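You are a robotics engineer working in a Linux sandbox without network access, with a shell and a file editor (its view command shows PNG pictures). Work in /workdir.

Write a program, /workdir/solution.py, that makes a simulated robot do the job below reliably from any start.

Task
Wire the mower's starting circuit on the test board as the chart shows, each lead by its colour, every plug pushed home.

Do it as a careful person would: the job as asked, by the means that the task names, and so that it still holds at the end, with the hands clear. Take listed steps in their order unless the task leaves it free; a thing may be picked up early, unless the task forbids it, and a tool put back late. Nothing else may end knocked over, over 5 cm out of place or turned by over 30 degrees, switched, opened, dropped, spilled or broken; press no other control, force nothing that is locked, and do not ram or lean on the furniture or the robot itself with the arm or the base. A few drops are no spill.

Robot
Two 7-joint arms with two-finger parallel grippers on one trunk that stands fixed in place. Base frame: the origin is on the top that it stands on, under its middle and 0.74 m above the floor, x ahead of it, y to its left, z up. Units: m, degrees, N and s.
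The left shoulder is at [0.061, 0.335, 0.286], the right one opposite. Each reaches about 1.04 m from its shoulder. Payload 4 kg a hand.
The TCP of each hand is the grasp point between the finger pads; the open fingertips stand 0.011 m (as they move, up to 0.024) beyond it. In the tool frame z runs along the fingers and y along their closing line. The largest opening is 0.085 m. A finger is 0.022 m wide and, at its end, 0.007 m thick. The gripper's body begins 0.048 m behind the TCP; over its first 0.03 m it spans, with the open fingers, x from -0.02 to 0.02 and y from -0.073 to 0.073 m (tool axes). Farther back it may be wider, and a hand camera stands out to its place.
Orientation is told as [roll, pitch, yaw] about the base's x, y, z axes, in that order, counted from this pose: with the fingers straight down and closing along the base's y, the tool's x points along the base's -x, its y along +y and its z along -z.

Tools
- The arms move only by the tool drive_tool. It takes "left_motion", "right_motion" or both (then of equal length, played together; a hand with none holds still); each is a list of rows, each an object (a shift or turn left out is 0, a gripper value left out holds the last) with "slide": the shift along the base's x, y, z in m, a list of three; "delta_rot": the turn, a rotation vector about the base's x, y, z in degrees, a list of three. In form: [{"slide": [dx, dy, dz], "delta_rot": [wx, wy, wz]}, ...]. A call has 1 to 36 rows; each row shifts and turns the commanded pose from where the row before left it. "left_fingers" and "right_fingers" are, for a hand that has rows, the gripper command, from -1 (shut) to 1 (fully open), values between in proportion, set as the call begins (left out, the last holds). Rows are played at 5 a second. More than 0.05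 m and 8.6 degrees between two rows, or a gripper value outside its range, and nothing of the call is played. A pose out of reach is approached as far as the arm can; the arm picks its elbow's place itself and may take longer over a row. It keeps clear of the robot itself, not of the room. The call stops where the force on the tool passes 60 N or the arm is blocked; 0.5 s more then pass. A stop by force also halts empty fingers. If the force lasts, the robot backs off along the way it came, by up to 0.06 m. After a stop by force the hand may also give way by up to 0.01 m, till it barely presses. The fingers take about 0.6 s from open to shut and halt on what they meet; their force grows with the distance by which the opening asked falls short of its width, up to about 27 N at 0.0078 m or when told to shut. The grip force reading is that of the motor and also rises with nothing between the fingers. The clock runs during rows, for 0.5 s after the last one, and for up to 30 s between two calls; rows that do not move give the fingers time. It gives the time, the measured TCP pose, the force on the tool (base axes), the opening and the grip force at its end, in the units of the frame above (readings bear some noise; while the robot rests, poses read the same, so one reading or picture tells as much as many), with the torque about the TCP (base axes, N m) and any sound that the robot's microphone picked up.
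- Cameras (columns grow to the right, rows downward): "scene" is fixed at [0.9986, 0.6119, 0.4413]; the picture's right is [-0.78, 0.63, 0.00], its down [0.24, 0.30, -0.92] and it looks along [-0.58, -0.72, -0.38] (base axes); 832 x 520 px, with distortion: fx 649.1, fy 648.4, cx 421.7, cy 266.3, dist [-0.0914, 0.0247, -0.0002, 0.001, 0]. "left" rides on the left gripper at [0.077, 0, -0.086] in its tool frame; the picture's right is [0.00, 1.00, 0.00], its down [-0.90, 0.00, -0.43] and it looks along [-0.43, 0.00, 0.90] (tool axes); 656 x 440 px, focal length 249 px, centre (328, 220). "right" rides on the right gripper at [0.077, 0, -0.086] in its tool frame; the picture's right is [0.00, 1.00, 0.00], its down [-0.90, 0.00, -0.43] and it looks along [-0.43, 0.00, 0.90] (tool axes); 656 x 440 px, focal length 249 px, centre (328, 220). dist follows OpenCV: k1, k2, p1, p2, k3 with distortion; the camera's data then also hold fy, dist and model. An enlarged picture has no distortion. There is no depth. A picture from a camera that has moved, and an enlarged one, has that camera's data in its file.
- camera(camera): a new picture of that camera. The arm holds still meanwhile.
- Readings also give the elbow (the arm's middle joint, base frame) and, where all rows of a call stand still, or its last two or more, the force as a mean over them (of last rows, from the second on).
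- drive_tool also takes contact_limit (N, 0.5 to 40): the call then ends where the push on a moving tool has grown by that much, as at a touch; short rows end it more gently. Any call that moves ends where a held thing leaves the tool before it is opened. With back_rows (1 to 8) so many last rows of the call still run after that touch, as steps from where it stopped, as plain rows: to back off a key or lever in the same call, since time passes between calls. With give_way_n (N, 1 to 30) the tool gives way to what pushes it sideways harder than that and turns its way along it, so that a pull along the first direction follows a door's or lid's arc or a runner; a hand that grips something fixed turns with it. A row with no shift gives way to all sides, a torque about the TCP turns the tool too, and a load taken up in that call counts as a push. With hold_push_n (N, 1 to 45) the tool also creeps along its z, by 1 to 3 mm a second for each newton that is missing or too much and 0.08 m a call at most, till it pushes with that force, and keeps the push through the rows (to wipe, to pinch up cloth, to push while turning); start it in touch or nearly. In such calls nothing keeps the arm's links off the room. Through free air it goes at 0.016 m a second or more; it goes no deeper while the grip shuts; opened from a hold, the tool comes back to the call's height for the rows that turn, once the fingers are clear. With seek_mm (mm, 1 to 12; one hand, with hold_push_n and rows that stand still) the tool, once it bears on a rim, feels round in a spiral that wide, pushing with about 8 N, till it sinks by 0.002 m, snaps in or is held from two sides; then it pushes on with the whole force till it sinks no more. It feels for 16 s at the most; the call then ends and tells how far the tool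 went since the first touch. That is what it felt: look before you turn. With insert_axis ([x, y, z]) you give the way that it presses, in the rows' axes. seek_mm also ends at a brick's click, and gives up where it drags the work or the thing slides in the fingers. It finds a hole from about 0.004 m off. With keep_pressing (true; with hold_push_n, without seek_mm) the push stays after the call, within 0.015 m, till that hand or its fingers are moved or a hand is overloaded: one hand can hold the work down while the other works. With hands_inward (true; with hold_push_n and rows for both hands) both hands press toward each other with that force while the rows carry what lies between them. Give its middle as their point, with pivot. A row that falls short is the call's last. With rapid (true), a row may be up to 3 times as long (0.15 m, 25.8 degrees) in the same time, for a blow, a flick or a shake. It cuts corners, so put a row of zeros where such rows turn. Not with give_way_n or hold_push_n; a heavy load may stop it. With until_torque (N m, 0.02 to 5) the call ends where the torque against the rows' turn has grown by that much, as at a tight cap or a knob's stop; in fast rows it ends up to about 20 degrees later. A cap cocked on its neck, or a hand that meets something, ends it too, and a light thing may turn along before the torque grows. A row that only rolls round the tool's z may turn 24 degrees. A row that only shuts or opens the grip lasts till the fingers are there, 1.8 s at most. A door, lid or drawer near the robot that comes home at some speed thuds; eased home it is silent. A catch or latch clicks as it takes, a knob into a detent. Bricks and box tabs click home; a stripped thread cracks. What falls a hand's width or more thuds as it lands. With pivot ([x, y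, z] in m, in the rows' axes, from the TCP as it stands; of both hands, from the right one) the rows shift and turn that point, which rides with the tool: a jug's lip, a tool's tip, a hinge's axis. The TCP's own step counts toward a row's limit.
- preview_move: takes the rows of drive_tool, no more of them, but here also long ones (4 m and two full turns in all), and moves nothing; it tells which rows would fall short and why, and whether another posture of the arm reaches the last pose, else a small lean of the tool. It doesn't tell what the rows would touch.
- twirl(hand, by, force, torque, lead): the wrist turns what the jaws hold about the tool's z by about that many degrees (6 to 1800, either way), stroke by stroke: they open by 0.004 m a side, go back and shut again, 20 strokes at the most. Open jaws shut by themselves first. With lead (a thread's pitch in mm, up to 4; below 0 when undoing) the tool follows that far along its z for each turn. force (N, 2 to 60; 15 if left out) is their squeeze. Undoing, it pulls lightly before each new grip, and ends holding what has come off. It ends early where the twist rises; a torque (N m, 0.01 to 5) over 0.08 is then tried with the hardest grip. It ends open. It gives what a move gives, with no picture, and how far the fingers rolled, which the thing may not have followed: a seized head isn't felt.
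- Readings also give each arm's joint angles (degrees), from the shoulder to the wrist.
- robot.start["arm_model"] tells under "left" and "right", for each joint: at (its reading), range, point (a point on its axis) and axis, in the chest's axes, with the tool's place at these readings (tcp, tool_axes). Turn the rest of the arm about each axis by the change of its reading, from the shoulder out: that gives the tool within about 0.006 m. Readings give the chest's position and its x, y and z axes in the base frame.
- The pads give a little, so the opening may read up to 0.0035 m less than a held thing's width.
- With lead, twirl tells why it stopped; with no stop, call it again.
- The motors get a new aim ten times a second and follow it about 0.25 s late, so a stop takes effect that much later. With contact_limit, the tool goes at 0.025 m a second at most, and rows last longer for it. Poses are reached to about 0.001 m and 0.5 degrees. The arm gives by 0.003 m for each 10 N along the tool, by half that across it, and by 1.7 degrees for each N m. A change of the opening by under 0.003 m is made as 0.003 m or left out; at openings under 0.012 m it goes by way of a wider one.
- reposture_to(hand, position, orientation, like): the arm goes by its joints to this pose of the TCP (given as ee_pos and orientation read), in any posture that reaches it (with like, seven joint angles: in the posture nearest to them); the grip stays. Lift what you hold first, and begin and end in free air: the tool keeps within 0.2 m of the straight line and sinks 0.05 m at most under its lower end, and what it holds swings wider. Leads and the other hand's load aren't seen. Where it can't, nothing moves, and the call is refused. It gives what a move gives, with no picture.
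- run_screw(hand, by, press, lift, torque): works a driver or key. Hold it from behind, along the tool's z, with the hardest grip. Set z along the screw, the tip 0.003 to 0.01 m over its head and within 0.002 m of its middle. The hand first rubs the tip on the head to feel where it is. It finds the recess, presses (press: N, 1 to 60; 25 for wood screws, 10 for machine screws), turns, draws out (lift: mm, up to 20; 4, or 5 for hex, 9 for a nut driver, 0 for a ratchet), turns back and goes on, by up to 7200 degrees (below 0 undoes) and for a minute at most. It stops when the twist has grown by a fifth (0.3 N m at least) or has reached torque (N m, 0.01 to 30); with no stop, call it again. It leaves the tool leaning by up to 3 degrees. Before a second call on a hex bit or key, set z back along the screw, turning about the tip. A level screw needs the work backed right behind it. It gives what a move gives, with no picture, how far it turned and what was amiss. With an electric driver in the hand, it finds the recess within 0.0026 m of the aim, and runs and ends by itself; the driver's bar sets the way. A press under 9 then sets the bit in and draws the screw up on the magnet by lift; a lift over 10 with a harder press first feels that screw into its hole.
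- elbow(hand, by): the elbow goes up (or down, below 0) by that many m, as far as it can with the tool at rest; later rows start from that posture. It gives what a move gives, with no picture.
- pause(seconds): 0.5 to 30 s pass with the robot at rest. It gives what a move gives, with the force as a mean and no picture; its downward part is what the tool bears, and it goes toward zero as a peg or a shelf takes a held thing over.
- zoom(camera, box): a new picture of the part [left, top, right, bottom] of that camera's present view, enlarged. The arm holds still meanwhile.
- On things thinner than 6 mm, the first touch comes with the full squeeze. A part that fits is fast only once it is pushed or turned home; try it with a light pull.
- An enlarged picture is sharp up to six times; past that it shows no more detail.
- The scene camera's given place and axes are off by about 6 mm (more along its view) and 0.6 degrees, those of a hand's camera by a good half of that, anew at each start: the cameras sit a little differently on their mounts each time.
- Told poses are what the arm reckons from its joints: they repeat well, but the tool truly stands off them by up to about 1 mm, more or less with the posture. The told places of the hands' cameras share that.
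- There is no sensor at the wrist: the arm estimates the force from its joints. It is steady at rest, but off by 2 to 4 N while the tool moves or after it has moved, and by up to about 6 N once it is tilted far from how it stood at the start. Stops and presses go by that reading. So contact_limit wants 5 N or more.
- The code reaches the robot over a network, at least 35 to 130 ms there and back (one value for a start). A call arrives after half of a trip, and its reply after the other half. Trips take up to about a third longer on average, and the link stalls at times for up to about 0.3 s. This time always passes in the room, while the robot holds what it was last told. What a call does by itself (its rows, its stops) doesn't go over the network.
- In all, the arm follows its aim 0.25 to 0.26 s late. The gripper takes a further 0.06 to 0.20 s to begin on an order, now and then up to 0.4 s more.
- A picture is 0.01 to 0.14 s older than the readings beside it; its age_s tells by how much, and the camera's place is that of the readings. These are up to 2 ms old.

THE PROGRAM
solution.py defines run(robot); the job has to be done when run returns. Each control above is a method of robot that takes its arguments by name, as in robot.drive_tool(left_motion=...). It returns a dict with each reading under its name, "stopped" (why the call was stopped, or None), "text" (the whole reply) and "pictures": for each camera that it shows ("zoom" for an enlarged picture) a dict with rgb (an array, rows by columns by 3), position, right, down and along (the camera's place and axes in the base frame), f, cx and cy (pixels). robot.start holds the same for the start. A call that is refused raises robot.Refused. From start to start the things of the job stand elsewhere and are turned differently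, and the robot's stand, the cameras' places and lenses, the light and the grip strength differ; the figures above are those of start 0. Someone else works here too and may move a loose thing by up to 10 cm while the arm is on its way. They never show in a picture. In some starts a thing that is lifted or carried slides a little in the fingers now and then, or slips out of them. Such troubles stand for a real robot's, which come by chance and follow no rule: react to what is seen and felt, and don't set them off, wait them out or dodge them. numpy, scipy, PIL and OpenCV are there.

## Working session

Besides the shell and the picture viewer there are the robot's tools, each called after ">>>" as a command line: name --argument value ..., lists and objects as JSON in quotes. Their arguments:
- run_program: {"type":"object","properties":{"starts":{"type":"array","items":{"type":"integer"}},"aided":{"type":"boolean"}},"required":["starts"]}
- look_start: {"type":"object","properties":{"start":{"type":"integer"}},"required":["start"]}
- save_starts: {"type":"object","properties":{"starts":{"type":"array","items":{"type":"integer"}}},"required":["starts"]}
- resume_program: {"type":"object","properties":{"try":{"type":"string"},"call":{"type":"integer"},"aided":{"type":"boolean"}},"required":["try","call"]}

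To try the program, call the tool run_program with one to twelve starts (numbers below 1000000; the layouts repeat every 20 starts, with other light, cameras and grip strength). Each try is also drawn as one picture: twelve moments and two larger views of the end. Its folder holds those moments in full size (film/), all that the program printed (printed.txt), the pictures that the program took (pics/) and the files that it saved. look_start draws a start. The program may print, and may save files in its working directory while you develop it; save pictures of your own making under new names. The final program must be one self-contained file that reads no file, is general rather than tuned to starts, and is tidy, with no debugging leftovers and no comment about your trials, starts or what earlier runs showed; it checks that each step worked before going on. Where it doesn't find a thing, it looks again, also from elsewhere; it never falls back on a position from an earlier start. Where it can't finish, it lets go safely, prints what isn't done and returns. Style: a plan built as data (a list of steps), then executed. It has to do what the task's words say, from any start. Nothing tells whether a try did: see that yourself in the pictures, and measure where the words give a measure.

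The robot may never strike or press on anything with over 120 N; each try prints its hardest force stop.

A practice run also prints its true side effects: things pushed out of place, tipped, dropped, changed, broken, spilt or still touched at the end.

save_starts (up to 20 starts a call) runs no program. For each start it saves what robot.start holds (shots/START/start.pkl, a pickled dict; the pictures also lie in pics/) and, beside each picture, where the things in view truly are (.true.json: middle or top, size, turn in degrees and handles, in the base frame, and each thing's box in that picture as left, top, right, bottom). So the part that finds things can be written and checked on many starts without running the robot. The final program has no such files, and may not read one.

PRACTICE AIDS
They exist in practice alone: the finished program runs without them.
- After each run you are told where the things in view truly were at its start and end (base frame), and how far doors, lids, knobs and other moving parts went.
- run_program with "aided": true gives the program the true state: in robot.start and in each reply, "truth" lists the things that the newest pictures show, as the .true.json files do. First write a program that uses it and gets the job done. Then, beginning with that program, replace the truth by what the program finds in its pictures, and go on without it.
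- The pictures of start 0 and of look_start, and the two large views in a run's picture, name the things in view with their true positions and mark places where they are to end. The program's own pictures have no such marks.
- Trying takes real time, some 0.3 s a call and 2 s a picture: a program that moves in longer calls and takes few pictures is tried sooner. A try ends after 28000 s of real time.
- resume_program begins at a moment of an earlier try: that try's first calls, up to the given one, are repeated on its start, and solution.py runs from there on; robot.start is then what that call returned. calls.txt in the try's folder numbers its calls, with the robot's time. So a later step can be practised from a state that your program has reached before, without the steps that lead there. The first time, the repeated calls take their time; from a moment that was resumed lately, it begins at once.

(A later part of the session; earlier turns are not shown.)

View /workdir/w/sc0.png

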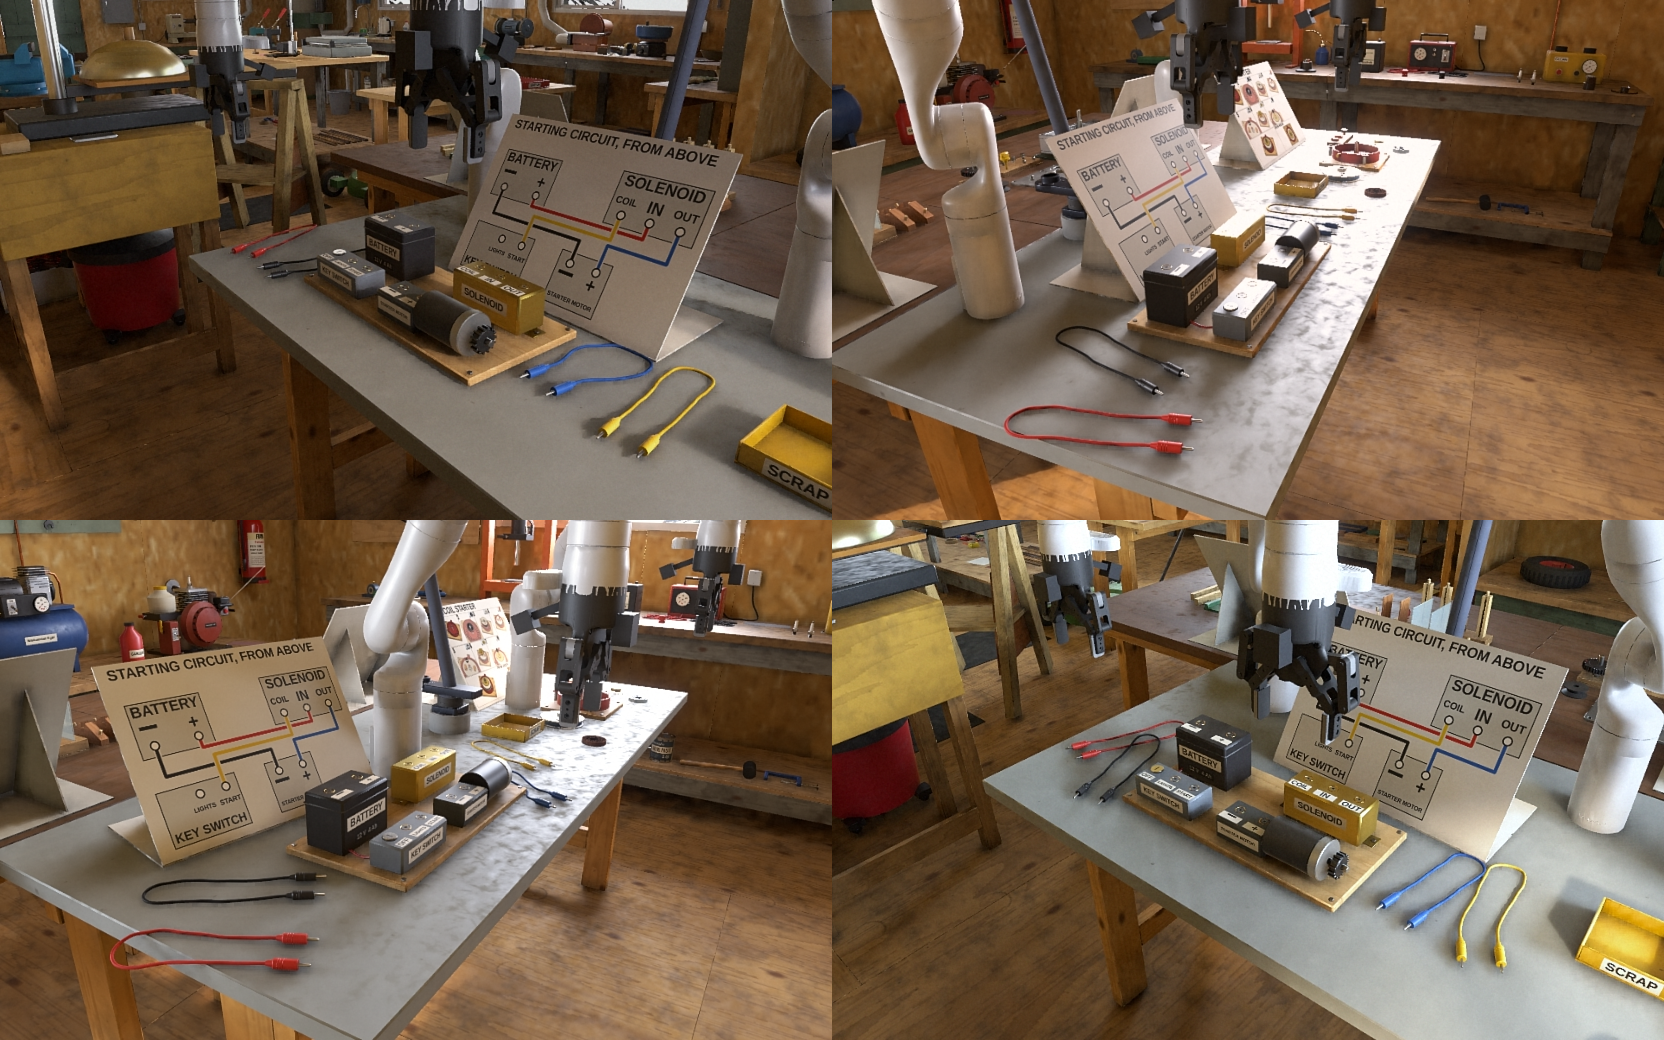

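View /workdir/w/sc1.png

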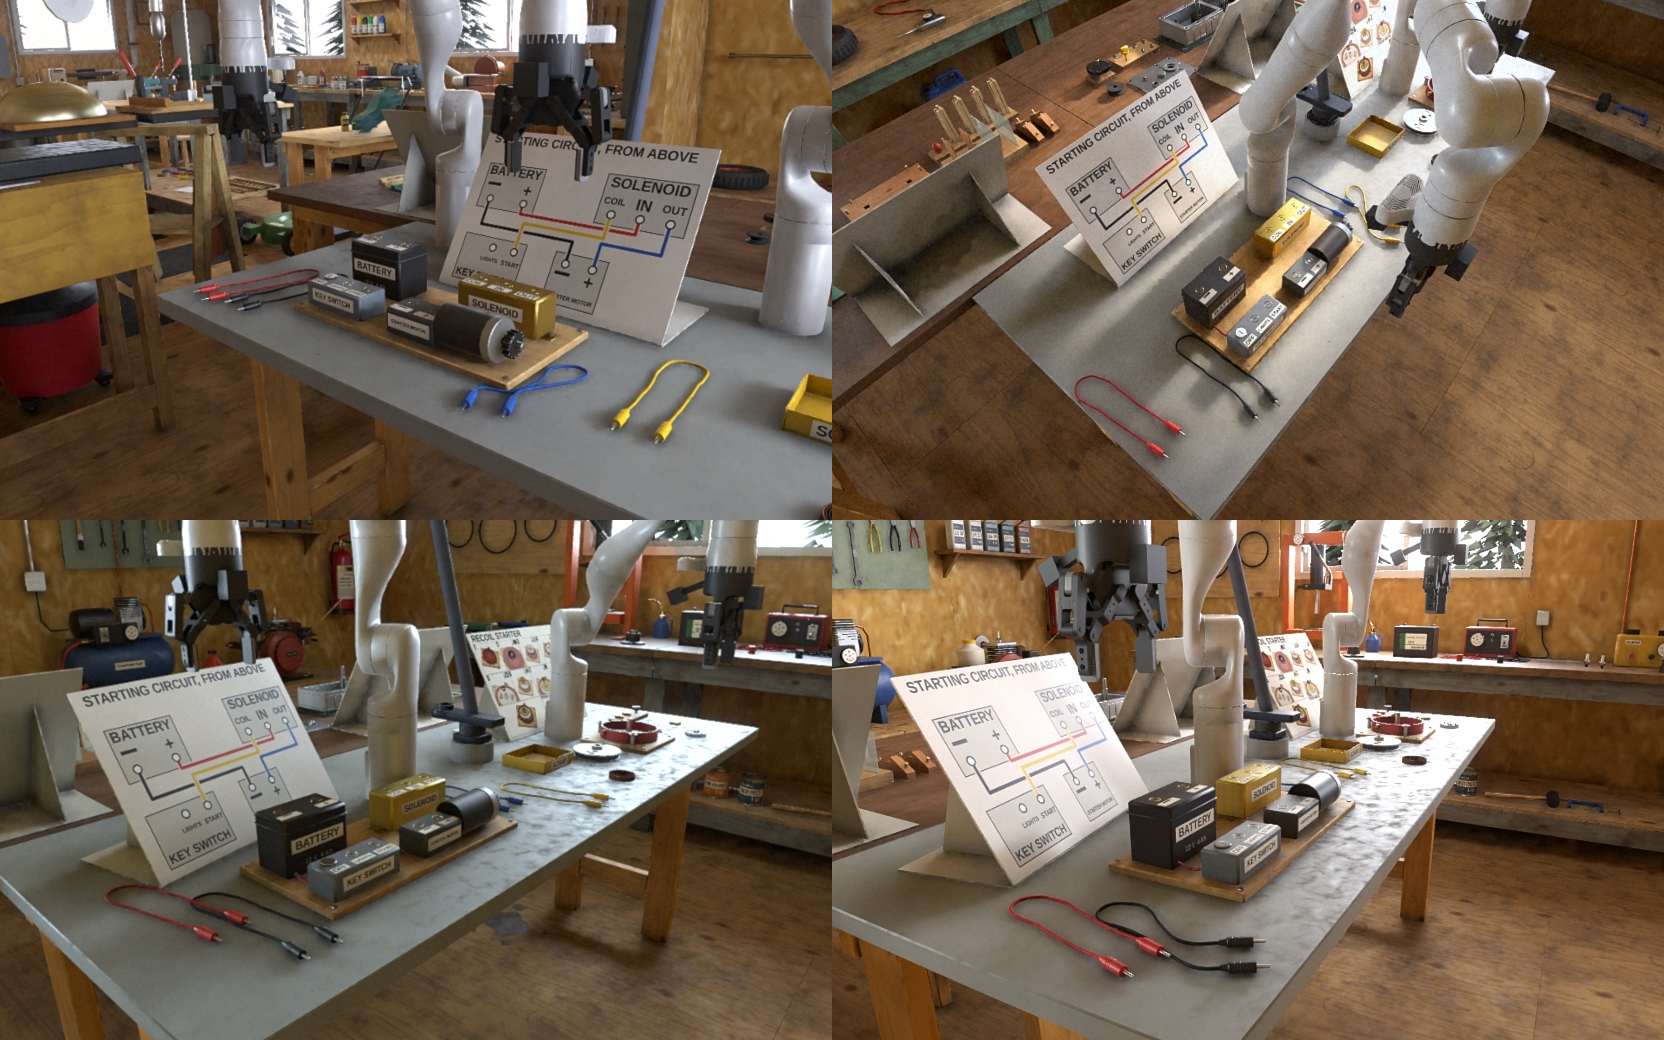

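View /workdir/w/sc2.png

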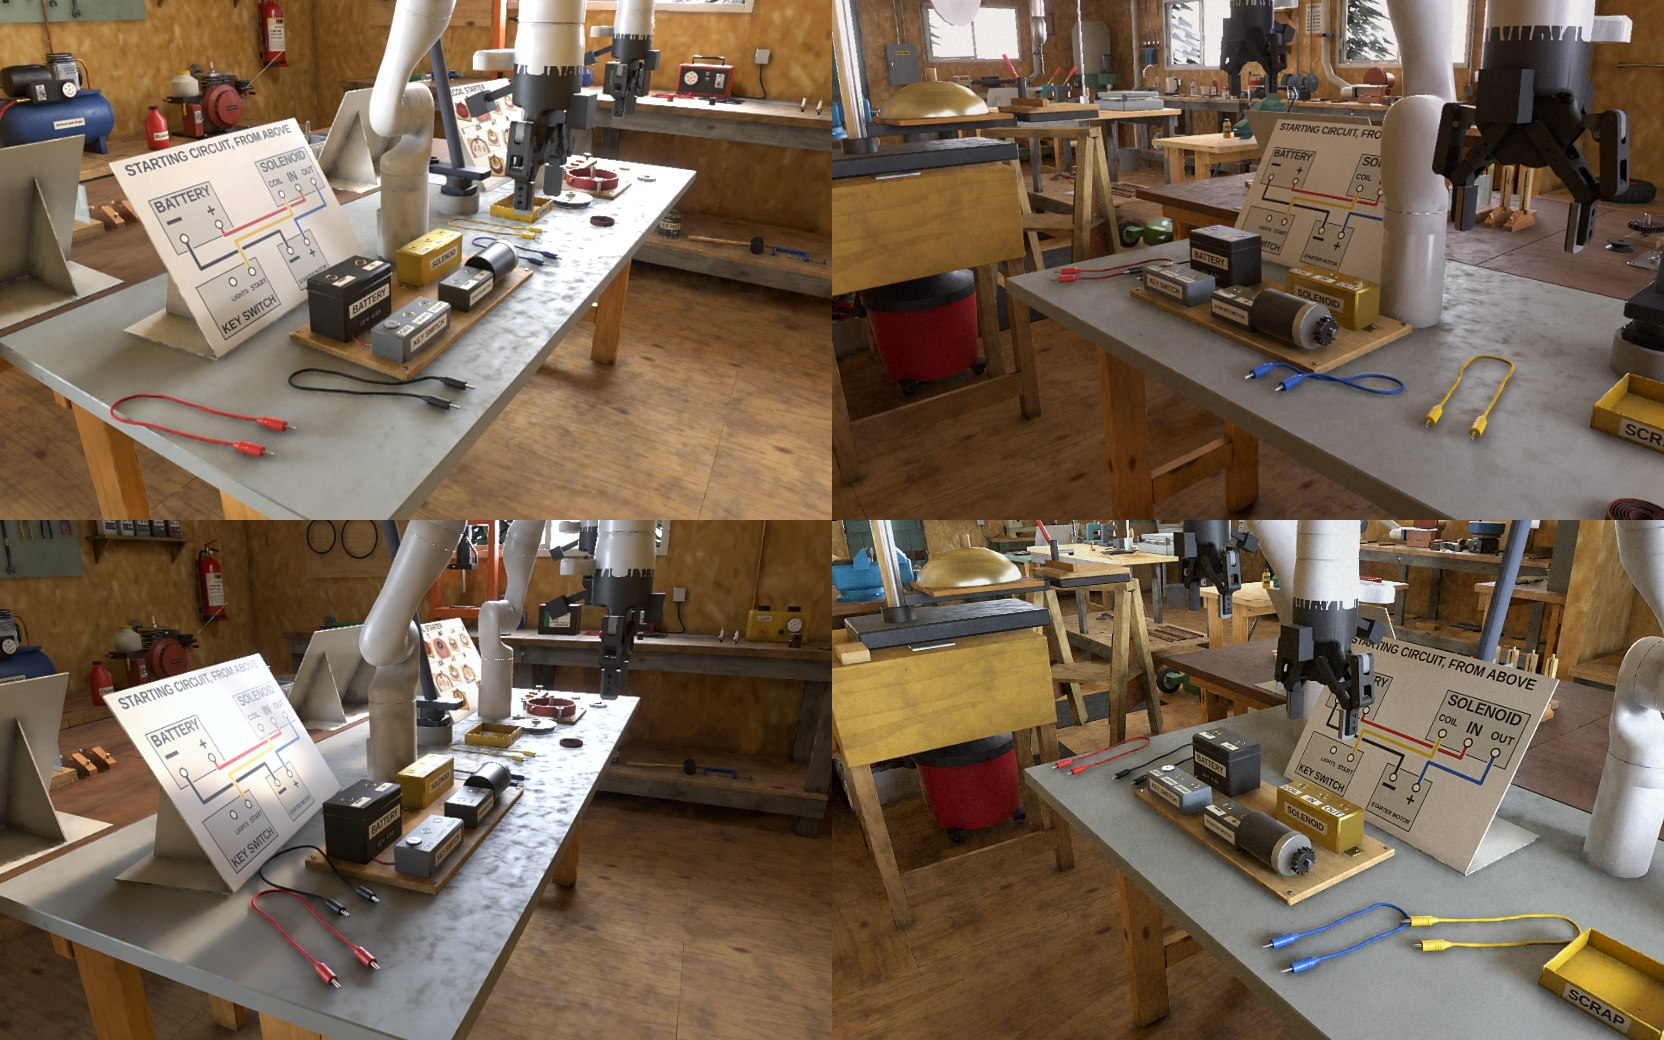

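View /workdir/w/sc3.png

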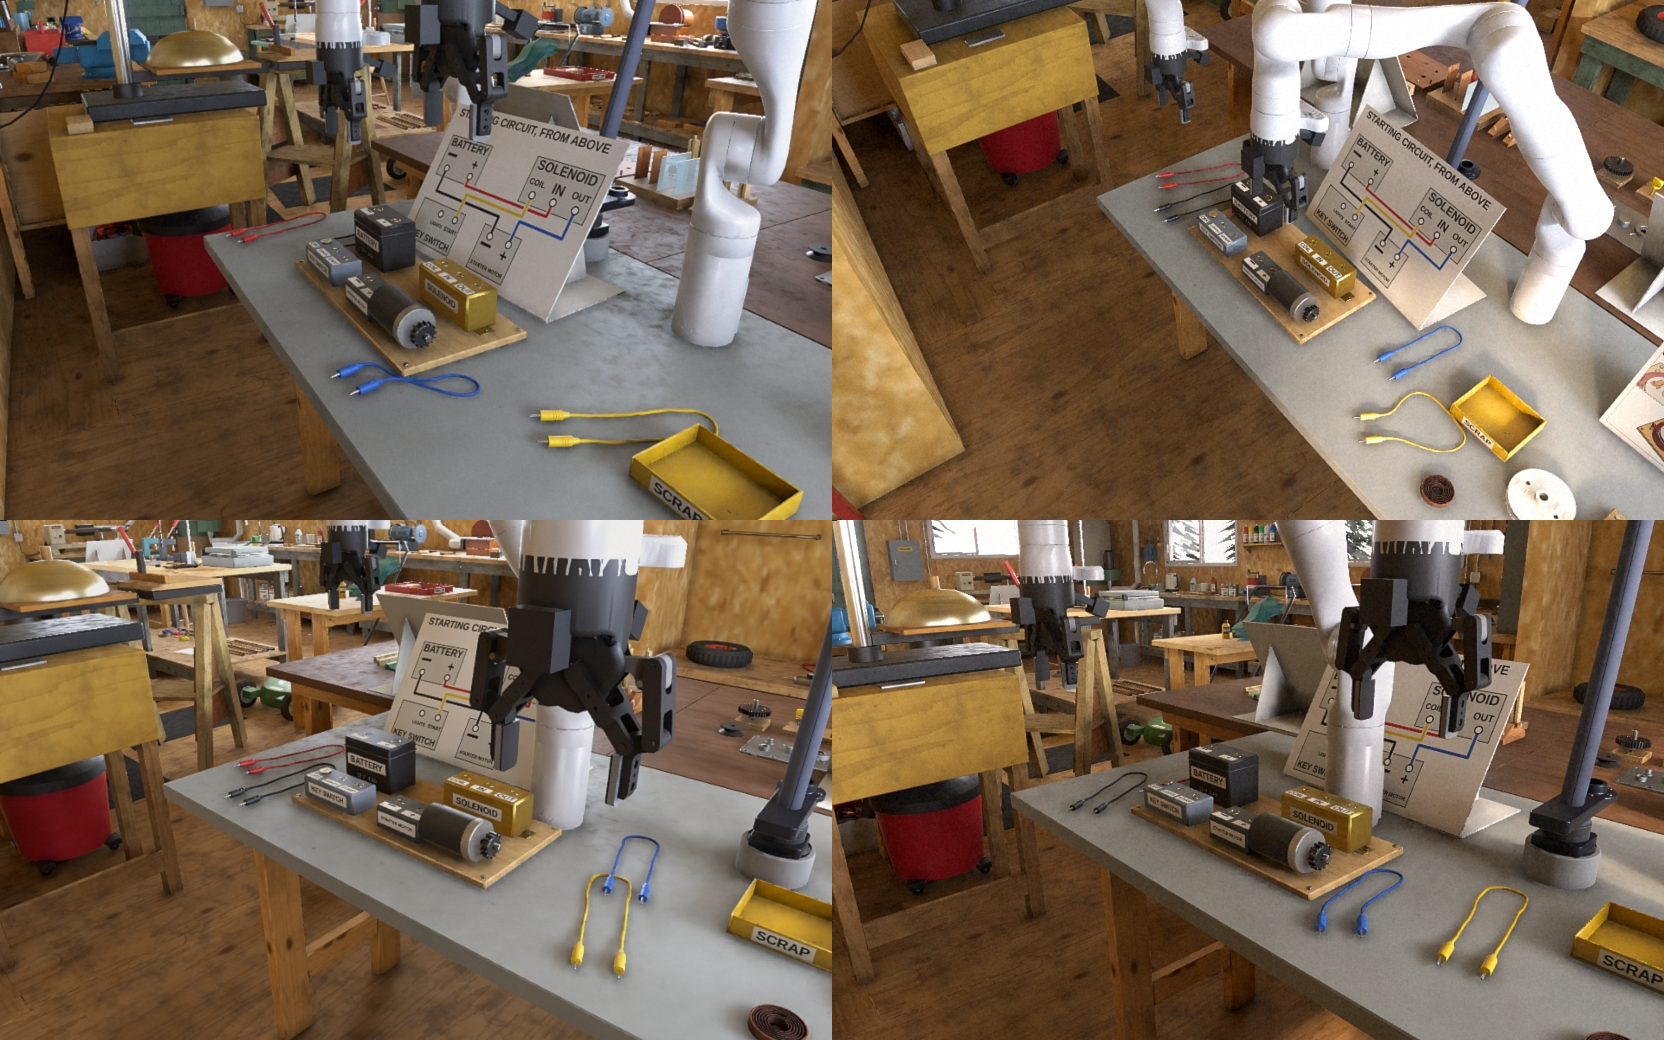

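View /workdir/w/sc4.png

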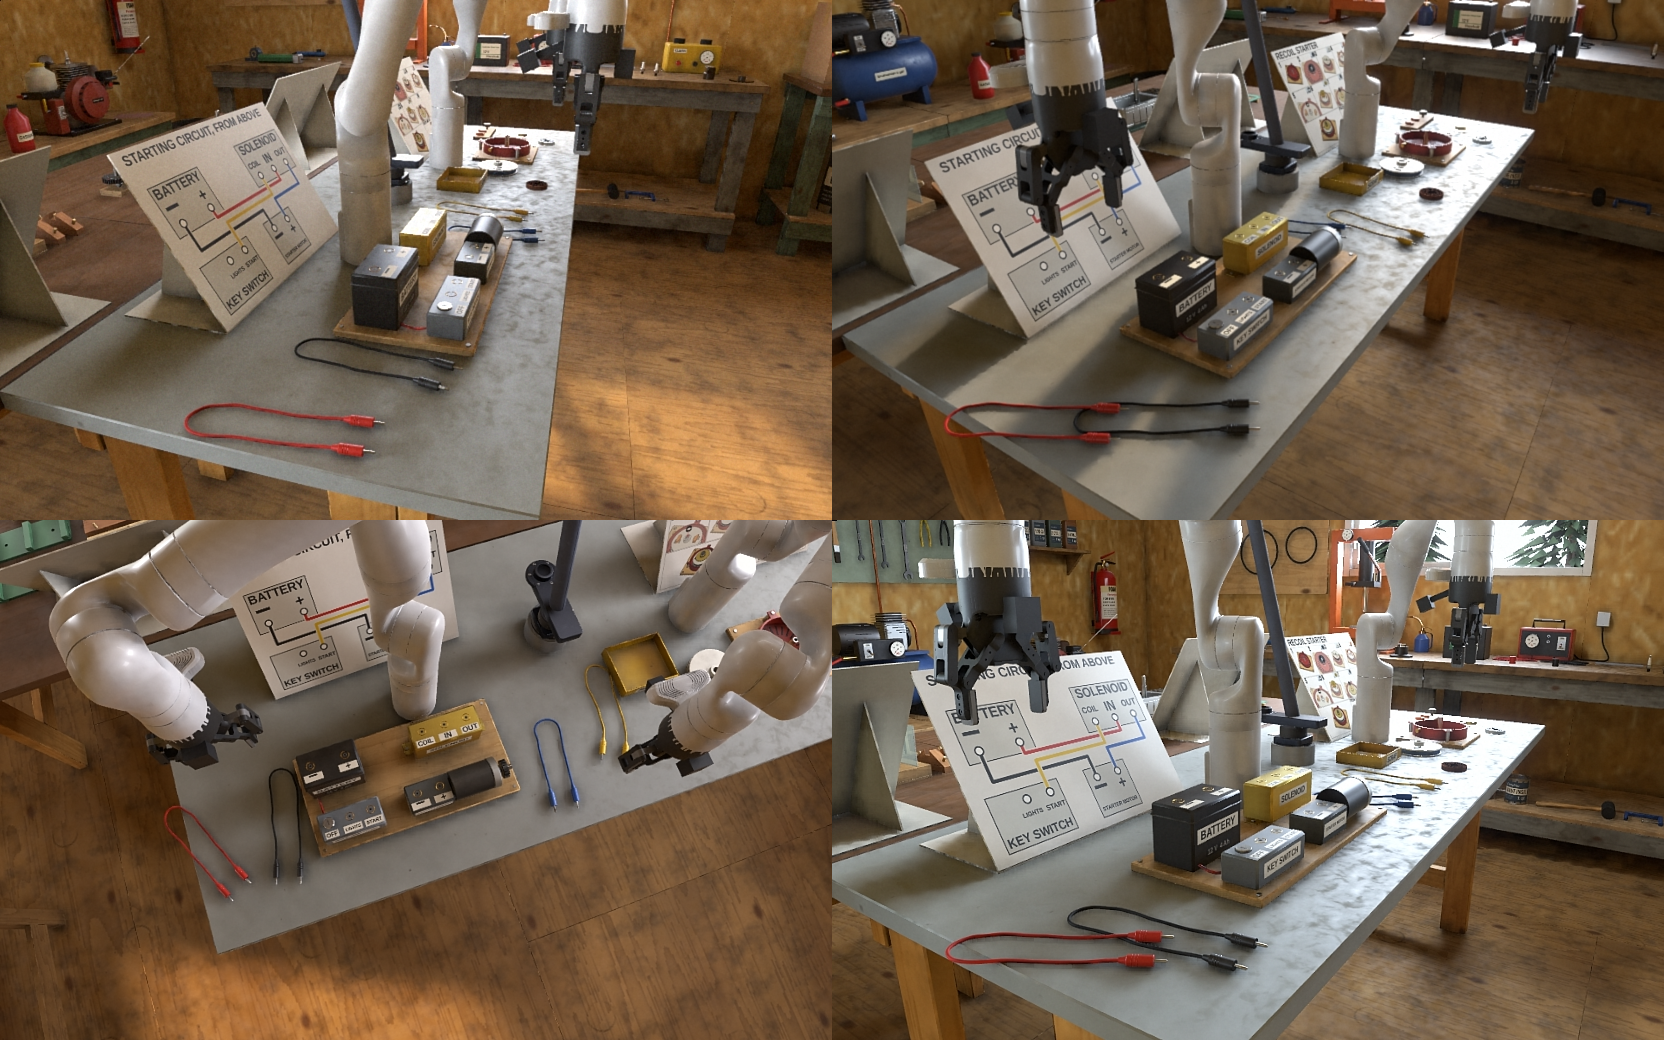

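```bash
cd /workdir; python3 -c "
import json,pickle
for s in range(20):
    T={}
    d=pickle.load(open(f'shots/{s}/start.pkl','rb'))
    t=json.load(open(f'shots/{s}/pics/000_scene.true.json'))['things']
    print(s,'L',d['left_ee_pos'],d['left_orientation'],'R',d['right_ee_pos'],d['right_orientation'],'sh',d['arm_model']['left']['point'][1],d['chest position'])
    o=''
    for x in t:
        if 'lead' in x['name']: continue
        o+='%s(%.3f %.3f %.3f y%d t%d) '%(x['name'][:3],*x['centre'],x['yaw'],x['tilt'])
    print('   ',o)
"
python3 -c "
from PIL import Image
im=Image.new('RGB',(1968,1320))
for i,s in enumerate([0,1,2,5,8,15,16,17,18]):
    a=Image.open(f'shots/{s}/pics/000_right.png')
    im.paste(a,((i%3)*656,(i//3)*440))
im.save(f'w/r.png')
"
```

```text
0 L [0.5375, 0.0791, 0.3017] [0.0, 0.0, 0.0] R [0.554, -0.4869, 0.2367] [0.0, 0.0, 0.0] sh [0.0613, 0.3352, 0.0] [-0.0001, -0.0, 0.2858]
    red(0.546 -0.518 0.006 y115 t90) red(0.526 -0.475 0.006 y115 t90) blu(0.432 0.141 0.006 y84 t90) blu(0.437 0.189 0.006 y84 t90) bla(0.535 -0.403 0.006 y81 t90) bla(0.543 -0.355 0.006 y81 t90) yel(0.458 0.276 0.006 y98 t90) yel(0.452 0.324 0.006 y98 t90) wir(0.189 0.011 0.133 y91 t0) 
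1 L [0.5391, 0.0699, 0.3342] [0.0, 0.0, 0.1] R [0.4555, -0.2967, 0.3371] [0.0, 0.0, -0.1] sh [0.0616, 0.3351, 0.0] [0.0001, 0.0001, 0.2857]
    red(0.500 -0.513 0.006 y104 t90) red(0.488 -0.467 0.006 y104 t90) blu(0.488 0.173 0.006 y88 t90) blu(0.490 0.221 0.006 y87 t90) bla(0.419 -0.428 0.006 y75 t90) bla(0.432 -0.382 0.006 y75 t90) yel(0.513 0.283 0.006 y95 t90) yel(0.508 0.331 0.006 y95 t90) wir(0.189 -0.024 0.133 y90 t0) 
2 L [0.5433, -0.0076, 0.2948] [0.0, 0.0, 0.0] R [0.4841, -0.5761, 0.2462] [0.0, 0.0, 0.1] sh [0.0625, 0.3348, 0.0] [-0.0001, 0.0001, 0.286]
    red(0.292 -0.913 0.006 y118 t90) red(0.269 -0.871 0.006 y118 t90) blu(0.367 -0.331 0.006 y73 t90) blu(0.381 -0.285 0.006 y73 t90) bla(0.215 -0.792 0.006 y126 t90) bla(0.187 -0.753 0.006 y126 t90) yel(0.275 -0.166 0.006 y66 t90) yel(0.295 -0.123 0.006 y66 t90) rus(0.332 0.090 0.006 y90 t0) 
3 L [0.5418, 0.0514, 0.2829] [-0.1, -0.1, 0.0] R [0.4786, -0.4179, 0.2439] [0.1, -0.1, 0.0] sh [0.0618, 0.3351, 0.0] [-0.0, 0.0, 0.2858]
    red(0.451 -0.511 0.006 y68 t90) red(0.461 -0.469 0.006 y70 t90) blu(0.455 0.158 0.006 y79 t90) blu(0.464 0.205 0.006 y79 t90) bla(0.543 -0.383 0.006 y106 t90) bla(0.529 -0.336 0.006 y106 t90) yel(0.479 0.277 0.006 y117 t90) yel(0.457 0.319 0.006 y117 t90) wir(0.179 0.027 0.133 y86 t0) 
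4 L [0.447, 0.1085, 0.2697] [0.0, 0.0, 0.0] R [0.4916, -0.4306, 0.2389] [0.1, 0.0, -0.1] sh [0.0607, 0.3353, 0.0] [-0.0001, 0.0001, 0.2858]
    red(0.563 -0.502 0.006 y77 t90) red(0.573 -0.455 0.006 y77 t90) blu(0.570 0.090 0.006 y109 t90) blu(0.554 0.136 0.006 y109 t90) bla(0.553 -0.417 0.006 y83 t90) bla(0.559 -0.370 0.006 y83 t90) yel(0.498 0.248 0.006 y94 t90) yel(0.495 0.296 0.006 y94 t90) wir(0.171 -0.002 0.133 y89 t0) 
5 L [0.3728, -0.0506, 0.3301] [0.0, 0.0, 0.0] R [0.5004, -0.5522, 0.2802] [0.0, 0.0, 0.0] sh [0.0642, 0.3333, 0.0] [-0.0001, 0.0001, 0.2857]
    red(0.287 -0.925 0.006 y97 t90) red(0.282 -0.878 0.006 y97 t90) blu(0.226 -0.251 0.006 y92 t90) blu(0.224 -0.203 0.006 y92 t90) bla(0.369 -0.767 0.006 y77 t90) bla(0.379 -0.720 0.006 y77 t90) yel(0.370 -0.241 0.006 y117 t90) yel(0.348 -0.198 0.006 y117 t90) rus(0.332 0.090 0.006 y90 t0) yel(0.142 0.060 0.014 y90 t0) rop(0.212 0.210 0.014 y90 t0) 
6 L [0.5412, -0.0487, 0.2851] [0.0, 0.0, 0.0] R [0.0676, -0.6802, 0.305] [0.0, 0.0, 0.0] sh [0.0631, 0.3344, 0.0] [-0.0001, 0.0002, 0.2858]
    red(0.233 -0.838 0.006 y98 t90) red(0.227 -0.790 0.006 y98 t90) blu(0.253 -0.243 0.006 y92 t90) blu(0.251 -0.195 0.006 y92 t90) bla(0.341 -0.789 0.006 y88 t90) bla(0.343 -0.741 0.006 y88 t90) yel(0.372 -0.112 0.006 y100 t90) yel(0.364 -0.065 0.006 y100 t90) wir(-0.065 -0.627 0.133 y102 t0) rus(0.332 0.090 0.006 y90 t0) 
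7 L [0.376, -0.0102, 0.3457] [0.0, 0.0, 0.0] R [0.2064, -0.7819, 0.2837] [-0.1, 0.2, 0.0] sh [0.0639, 0.3337, 0.0] [0.0001, 0.0, 0.2859]
    red(0.276 -0.897 0.006 y78 t90) red(0.286 -0.850 0.006 y78 t90) blu(0.223 -0.260 0.006 y96 t90) blu(0.219 -0.212 0.006 y96 t90) bla(0.386 -0.837 0.006 y121 t90) bla(0.361 -0.796 0.006 y121 t90) yel(0.239 -0.112 0.006 y68 t90) yel(0.257 -0.068 0.006 y68 t90) rus(0.332 0.090 0.006 y90 t0) wir(-0.100 -0.627 0.133 y102 t0) yel(0.142 0.060 0.014 y90 t0) rop(0.212 0.210 0.014 y90 t0) 
8 L [0.3759, -0.0062, 0.2726] [0.0, 0.0, 0.0] R [0.4376, -0.6125, 0.2482] [-0.1, -0.1, 0.0] sh [0.0642, 0.3333, 0.0] [0.0001, -0.0001, 0.2858]
    red(0.253 -0.920 0.006 y104 t90) red(0.242 -0.873 0.006 y104 t90) blu(0.303 -0.235 0.006 y78 t90) blu(0.313 -0.188 0.006 y78 t90) bla(0.380 -0.733 0.006 y95 t90) bla(0.376 -0.685 0.006 y95 t90) yel(0.232 -0.106 0.006 y94 t90) yel(0.229 -0.058 0.006 y94 t90) rus(0.332 0.090 0.006 y90 t0) yel(0.142 0.060 0.014 y90 t0) rop(0.212 0.210 0.014 y90 t0) 
9 L [0.3753, -0.0305, 0.2453] [0.0, 0.0, 0.0] R [0.0621, -0.6776, 0.3329] [0.0, 0.0, 0.0] sh [0.0637, 0.3339, 0.0] [-0.0001, -0.0001, 0.2858]
    red(0.335 -0.898 0.006 y57 t90) red(0.360 -0.858 0.006 y57 t90) blu(0.363 -0.343 0.006 y94 t90) blu(0.360 -0.295 0.006 y94 t90) bla(0.239 -0.814 0.006 y83 t90) bla(0.245 -0.766 0.006 y83 t90) yel(0.305 -0.132 0.006 y106 t90) yel(0.292 -0.085 0.006 y106 t90) rus(0.332 0.090 0.006 y90 t0) wir(-0.086 -0.612 0.133 y89 t0) yel(0.142 0.060 0.014 y90 t0) rop(0.212 0.210 0.014 y90 t0) 
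10 L [0.3763, -0.0083, 0.3447] [0.0, -0.1, -0.1] R [0.4916, -0.5147, 0.2565] [0.0, 0.0, 0.0] sh [0.063, 0.3345, 0.0] [-0.0001, -0.0001, 0.2857]
    red(0.280 -0.915 0.006 y62 t90) red(0.303 -0.873 0.006 y62 t90) blu(0.285 -0.264 0.006 y89 t90) blu(0.285 -0.216 0.006 y89 t90) bla(0.217 -0.796 0.006 y67 t90) bla(0.236 -0.752 0.006 y67 t90) yel(0.250 -0.088 0.006 y71 t90) yel(0.265 -0.043 0.006 y71 t90) rus(0.332 0.090 0.006 y90 t0) yel(0.142 0.060 0.014 y90 t0) rop(0.212 0.210 0.014 y90 t0) 
11 L [0.452, 0.0852, 0.2386] [0.0, 0.0, 0.0] R [0.3734, -0.2697, 0.3219] [0.0, -0.1, -0.1] sh [0.0614, 0.3352, 0.0] [0.0001, 0.0, 0.2856]
    red(0.566 -0.519 0.006 y104 t90) red(0.554 -0.472 0.006 y104 t90) blu(0.576 0.162 0.006 y78 t90) blu(0.586 0.209 0.006 y78 t90) bla(0.494 -0.401 0.006 y107 t90) bla(0.480 -0.355 0.006 y107 t90) yel(0.413 0.240 0.006 y56 t90) yel(0.440 0.279 0.006 y55 t90) wir(0.168 0.005 0.133 y87 t0) 
12 L [0.4772, 0.2593, 0.3452] [0.0, 0.0, 0.0] R [0.4349, -0.1497, 0.2539] [0.0, 0.0, -0.1] sh [0.0575, 0.3348, 0.0] [0.0001, 0.0, 0.2859]
    red(0.569 -0.425 0.006 y104 t90) red(0.558 -0.378 0.006 y104 t90) blu(0.579 0.165 0.006 y98 t90) blu(0.573 0.213 0.006 y98 t90) bla(0.435 -0.290 0.006 y97 t90) bla(0.429 -0.242 0.006 y97 t90) yel(0.406 0.375 0.006 y61 t90) yel(0.429 0.417 0.006 y61 t90) wir(0.175 -0.029 0.133 y95 t0) 
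13 L [0.5419, 0.0413, 0.3344] [0.1, 0.1, 0.0] R [0.4625, -0.4154, 0.2607] [0.0, -0.1, 0.0] sh [0.0621, 0.3349, 0.0] [-0.0001, 0.0001, 0.2858]
    red(0.451 -0.525 0.006 y68 t90) red(0.468 -0.480 0.006 y68 t90) blu(0.409 0.234 0.006 y83 t90) blu(0.414 0.281 0.006 y83 t90) bla(0.520 -0.414 0.006 y83 t90) bla(0.525 -0.366 0.006 y83 t90) yel(0.529 0.311 0.006 y59 t90) yel(0.553 0.352 0.006 y59 t90) wir(0.183 0.029 0.133 y84 t0) 
14 L [0.5377, -0.0801, 0.3045] [0.0, 0.0, 0.0] R [0.0712, -0.8056, 0.3043] [-0.1, 0.0, -0.1] sh [0.0636, 0.334, 0.0] [-0.0001, 0.0, 0.2858]
    red(0.272 -0.915 0.006 y77 t90) red(0.283 -0.868 0.006 y77 t90) blu(0.204 -0.163 0.006 y106 t89) blu(0.190 -0.117 0.006 y106 t90) bla(0.368 -0.806 0.006 y89 t90) bla(0.369 -0.758 0.006 y89 t90) yel(0.364 -0.123 0.006 y112 t90) yel(0.347 -0.078 0.006 y112 t90) wir(-0.098 -0.599 0.133 y88 t0) rus(0.332 0.090 0.006 y90 t0) 
15 L [0.3751, -0.0315, 0.281] [0.0, 0.0, 0.1] R [0.4267, -0.6198, 0.251] [0.0, 0.0, 0.0] sh [0.0643, 0.3333, 0.0] [0.0, 0.0003, 0.2859]
    blu(0.350 -0.140 0.006 y128 t90) blu(0.321 -0.102 0.006 y128 t90) bla(0.377 -0.695 0.006 y120 t90) bla(0.353 -0.654 0.006 y120 t90) yel(0.300 -0.004 0.006 y103 t90) yel(0.289 0.043 0.006 y103 t90) rus(0.332 0.190 0.006 y90 t0) yel(0.142 0.160 0.014 y90 t0) 
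16 L [0.3758, -0.0071, 0.264] [0.1, 0.1, 0.0] R [0.4295, -0.4568, 0.2802] [0.1, 0.0, 0.0] sh [0.0636, 0.334, 0.0] [0.0001, -0.0001, 0.2857]
    red(0.224 -0.827 0.006 y96 t90) red(0.219 -0.779 0.006 y96 t90) blu(0.356 -0.180 0.006 y100 t90) blu(0.347 -0.133 0.006 y100 t90) bla(0.277 -0.690 0.006 y80 t90) bla(0.286 -0.643 0.006 y80 t90) yel(0.312 -0.070 0.006 y80 t90) yel(0.320 -0.023 0.006 y80 t90) rus(0.332 0.190 0.006 y90 t0) yel(0.142 0.160 0.014 y90 t0) rop(0.212 0.310 0.014 y90 t0) 
17 L [0.5422, -0.0263, 0.2871] [0.1, 0.1, -0.1] R [0.2064, -0.7812, 0.276] [0.0, 0.0, 0.0] sh [0.0629, 0.3345, 0.0] [-0.0001, -0.0, 0.2859]
    red(0.249 -0.846 0.006 y119 t90) red(0.221 -0.799 0.006 y119 t89) blu(0.229 -0.134 0.006 y104 t90) bla(0.384 -0.738 0.006 y123 t90) bla(0.358 -0.698 0.006 y123 t90) yel(0.372 -0.128 0.006 y82 t90) yel(0.379 -0.081 0.006 y82 t90) rus(0.332 0.140 0.006 y90 t0) wir(-0.110 -0.548 0.133 y94 t0) 
18 L [0.3755, -0.0257, 0.2426] [0.0, 0.0, 0.0] R [0.1684, -0.6632, 0.3243] [-0.1, 0.0, -0.1] sh [0.0633, 0.3343, 0.0] [0.0001, 0.0, 0.2857]
    red(0.320 -0.812 0.006 y117 t90) red(0.299 -0.770 0.006 y117 t90) blu(0.359 -0.136 0.006 y81 t90) blu(0.366 -0.088 0.006 y81 t90) bla(0.316 -0.704 0.006 y74 t90) bla(0.329 -0.658 0.006 y74 t90) yel(0.291 0.006 0.006 y61 t90) yel(0.314 0.048 0.006 y61 t90) rus(0.332 0.190 0.006 y90 t0) yel(0.142 0.160 0.014 y90 t0) rop(0.212 0.310 0.014 y90 t0) 
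19 L [0.3748, -0.034, 0.2559] [0.1, 0.0, 0.0] R [0.0687, -0.8055, 0.2407] [0.0, 0.0, 0.0] sh [0.0633, 0.3343, 0.0] [0.0002, 0.0001, 0.2858]
    red(0.279 -0.829 0.006 y121 t90) red(0.255 -0.788 0.006 y120 t89) blu(0.334 -0.184 0.006 y113 t90) blu(0.316 -0.140 0.006 y113 t90) bla(0.351 -0.788 0.006 y96 t90) bla(0.346 -0.740 0.006 y96 t90) yel(0.332 -0.050 0.006 y88 t90) yel(0.334 -0.002 0.006 y88 t90) rus(0.332 0.140 0.006 y90 t0) wir(-0.130 -0.560 0.133 y91 t0) yel(0.142 0.110 0.014 y90 t0) rop(0.212 0.260 0.014 y90 t0) 
```

View /workdir/w/r.png

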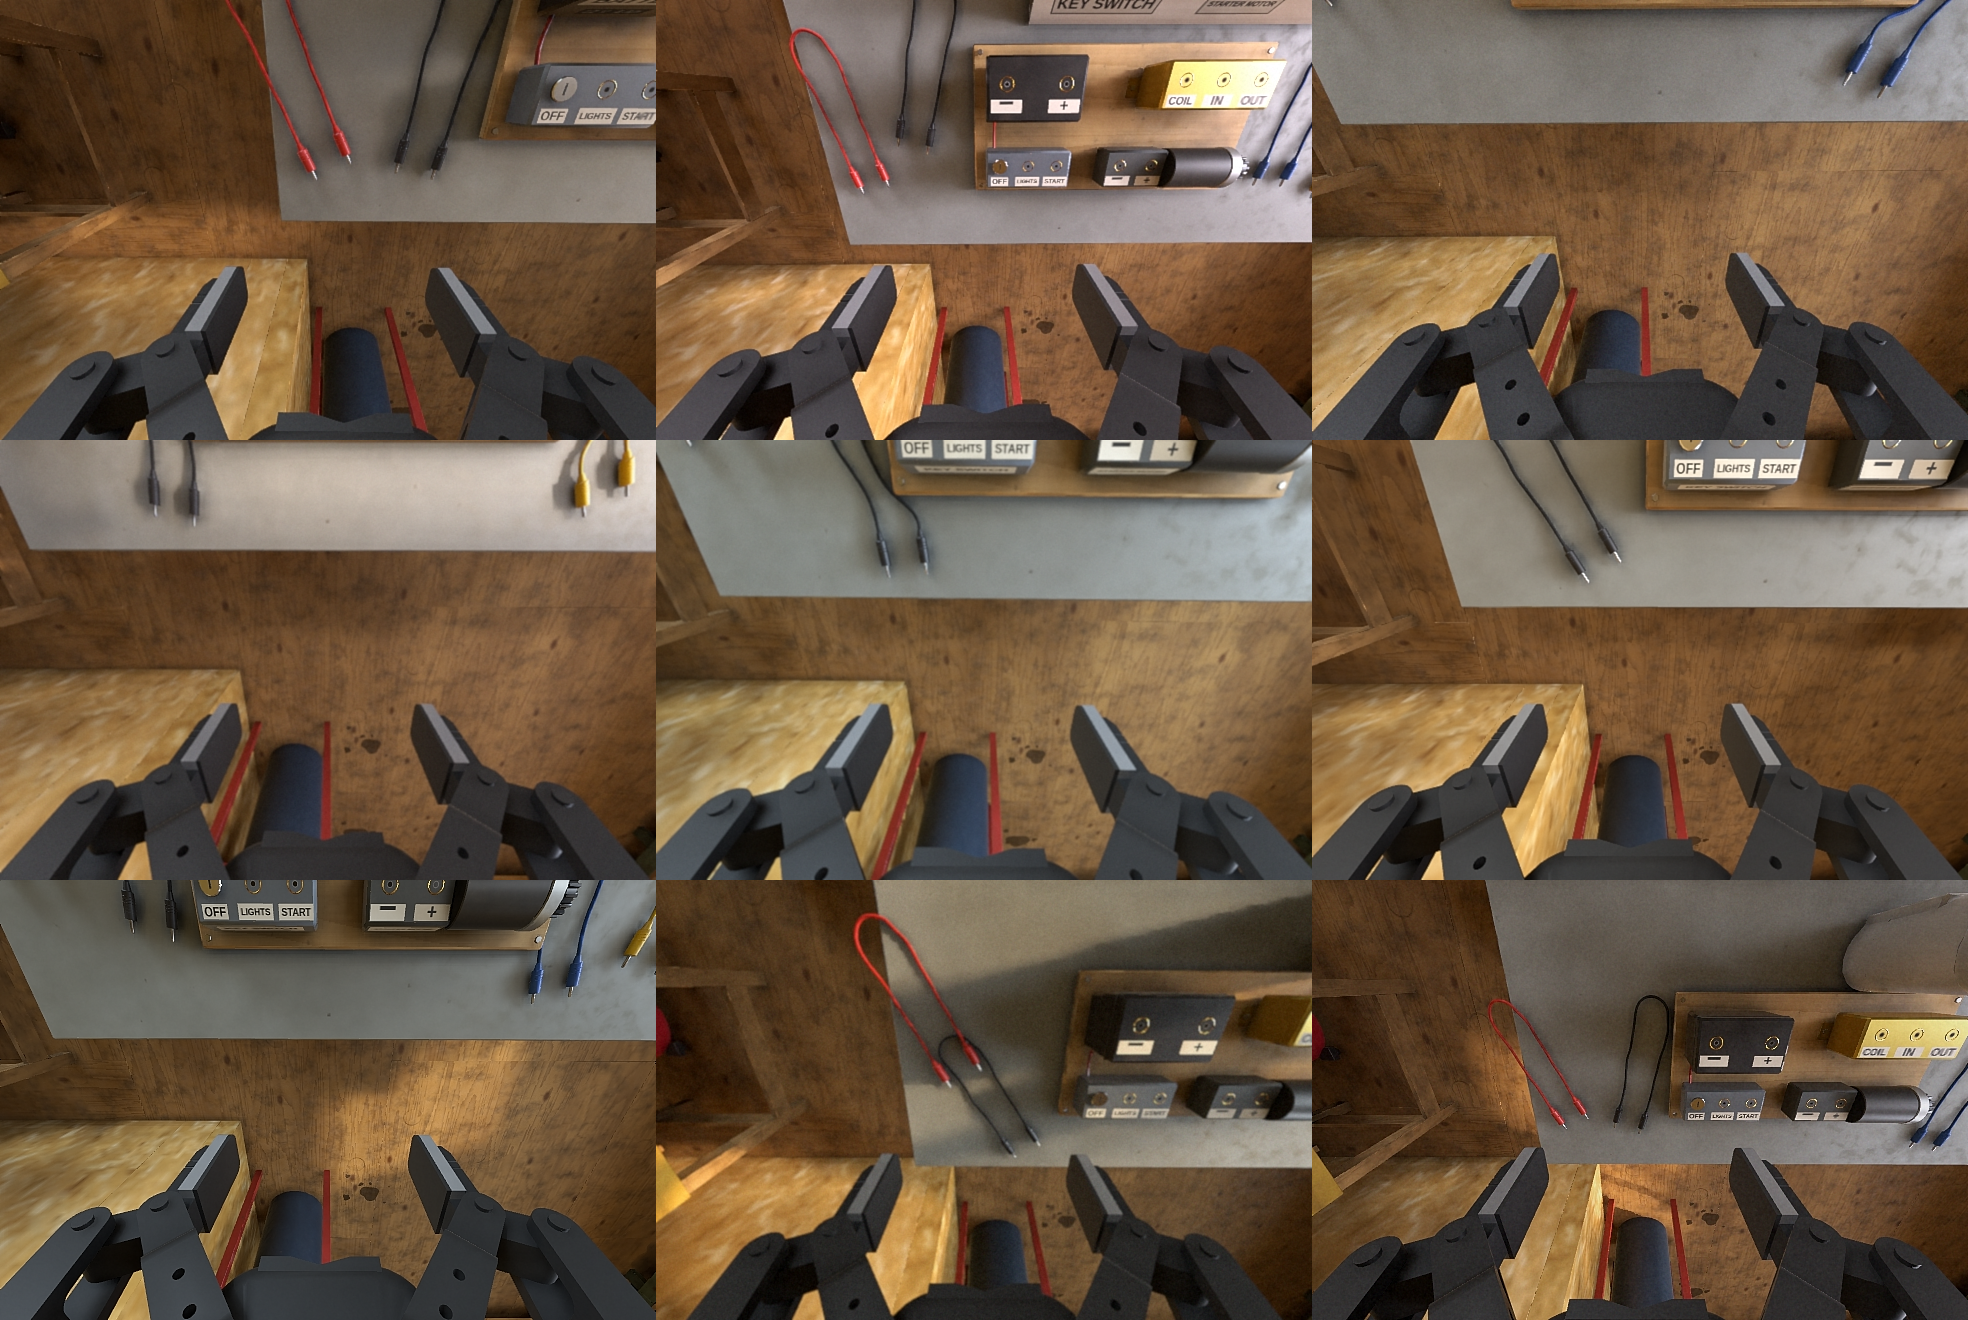

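```bash
cd /workdir; cat > solution.py <<'EOF'
import numpy as np, pickle
from scipy.spatial.transform import Rotation as Rot
R0=np.diag([-1.,1,-1])
def pose(r,h):
    return np.array(r[h+'_ee_pos']), Rot.from_euler('xyz',r[h+'_orientation'],degrees=True).as_matrix()@R0
def run(robot):
    st={'r':robot.start}; log=[]
    def go(h,p,R,**k):
        p0,Ra=pose(st['r'],h)
        w=Rot.from_matrix(R@Ra.T).as_rotvec(degrees=True); d=np.array(p)-p0
        n=max(2,int(np.ceil(max(np.linalg.norm(d)/.04,np.linalg.norm(w)/8))))
        r=robot.drive_tool(**{h+'_motion':[{'slide':list(d/n),'delta_rot':list(w/n)}]*n},**k)
        st['r']=r; print(r['text'],list(r['pictures'])); return r
    def shot(name,cam,box=None):
        r=robot.camera(camera=cam) if box is None else robot.zoom(camera=cam,box=box)
        print(name,r['text'],list(r.keys()),list(r['pictures']))
        log.append((name,r['pictures'],{k:v for k,v in st['r'].items() if k!='pictures'}))
    shot('grip','scene',[340,0,580,180])
    shot('grip2','scene',[170,0,330,160])
    shot('plug','scene',[570,390,700,470])
    shot('board','scene',[290,200,590,390])
    def E(r,p,y): return Rot.from_euler('xyz',[r,p,y],degrees=True).as_matrix()@R0
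    go('left',[.5,.35,.3],E(0,0,0))
    for i,(p,e) in enumerate([([.46,-.22,.17],(0,20,0)),([.46,-.1,.17],(0,20,0)),([.46,.02,.17],(0,20,0)),([.52,-.1,.22],(0,25,0)),([.45,-.1,.25],(0,0,0)),([.55,-.38,.08],(0,20,0))]):
        go('right',p,E(*e))
        shot(f'v{i}','right')
        shot(f'z{i}','right',[164,60,492,280])
    shot('grip','scene')
    pickle.dump(log,open('log.pkl','wb'))
EOF
```

```text
(no output)
```

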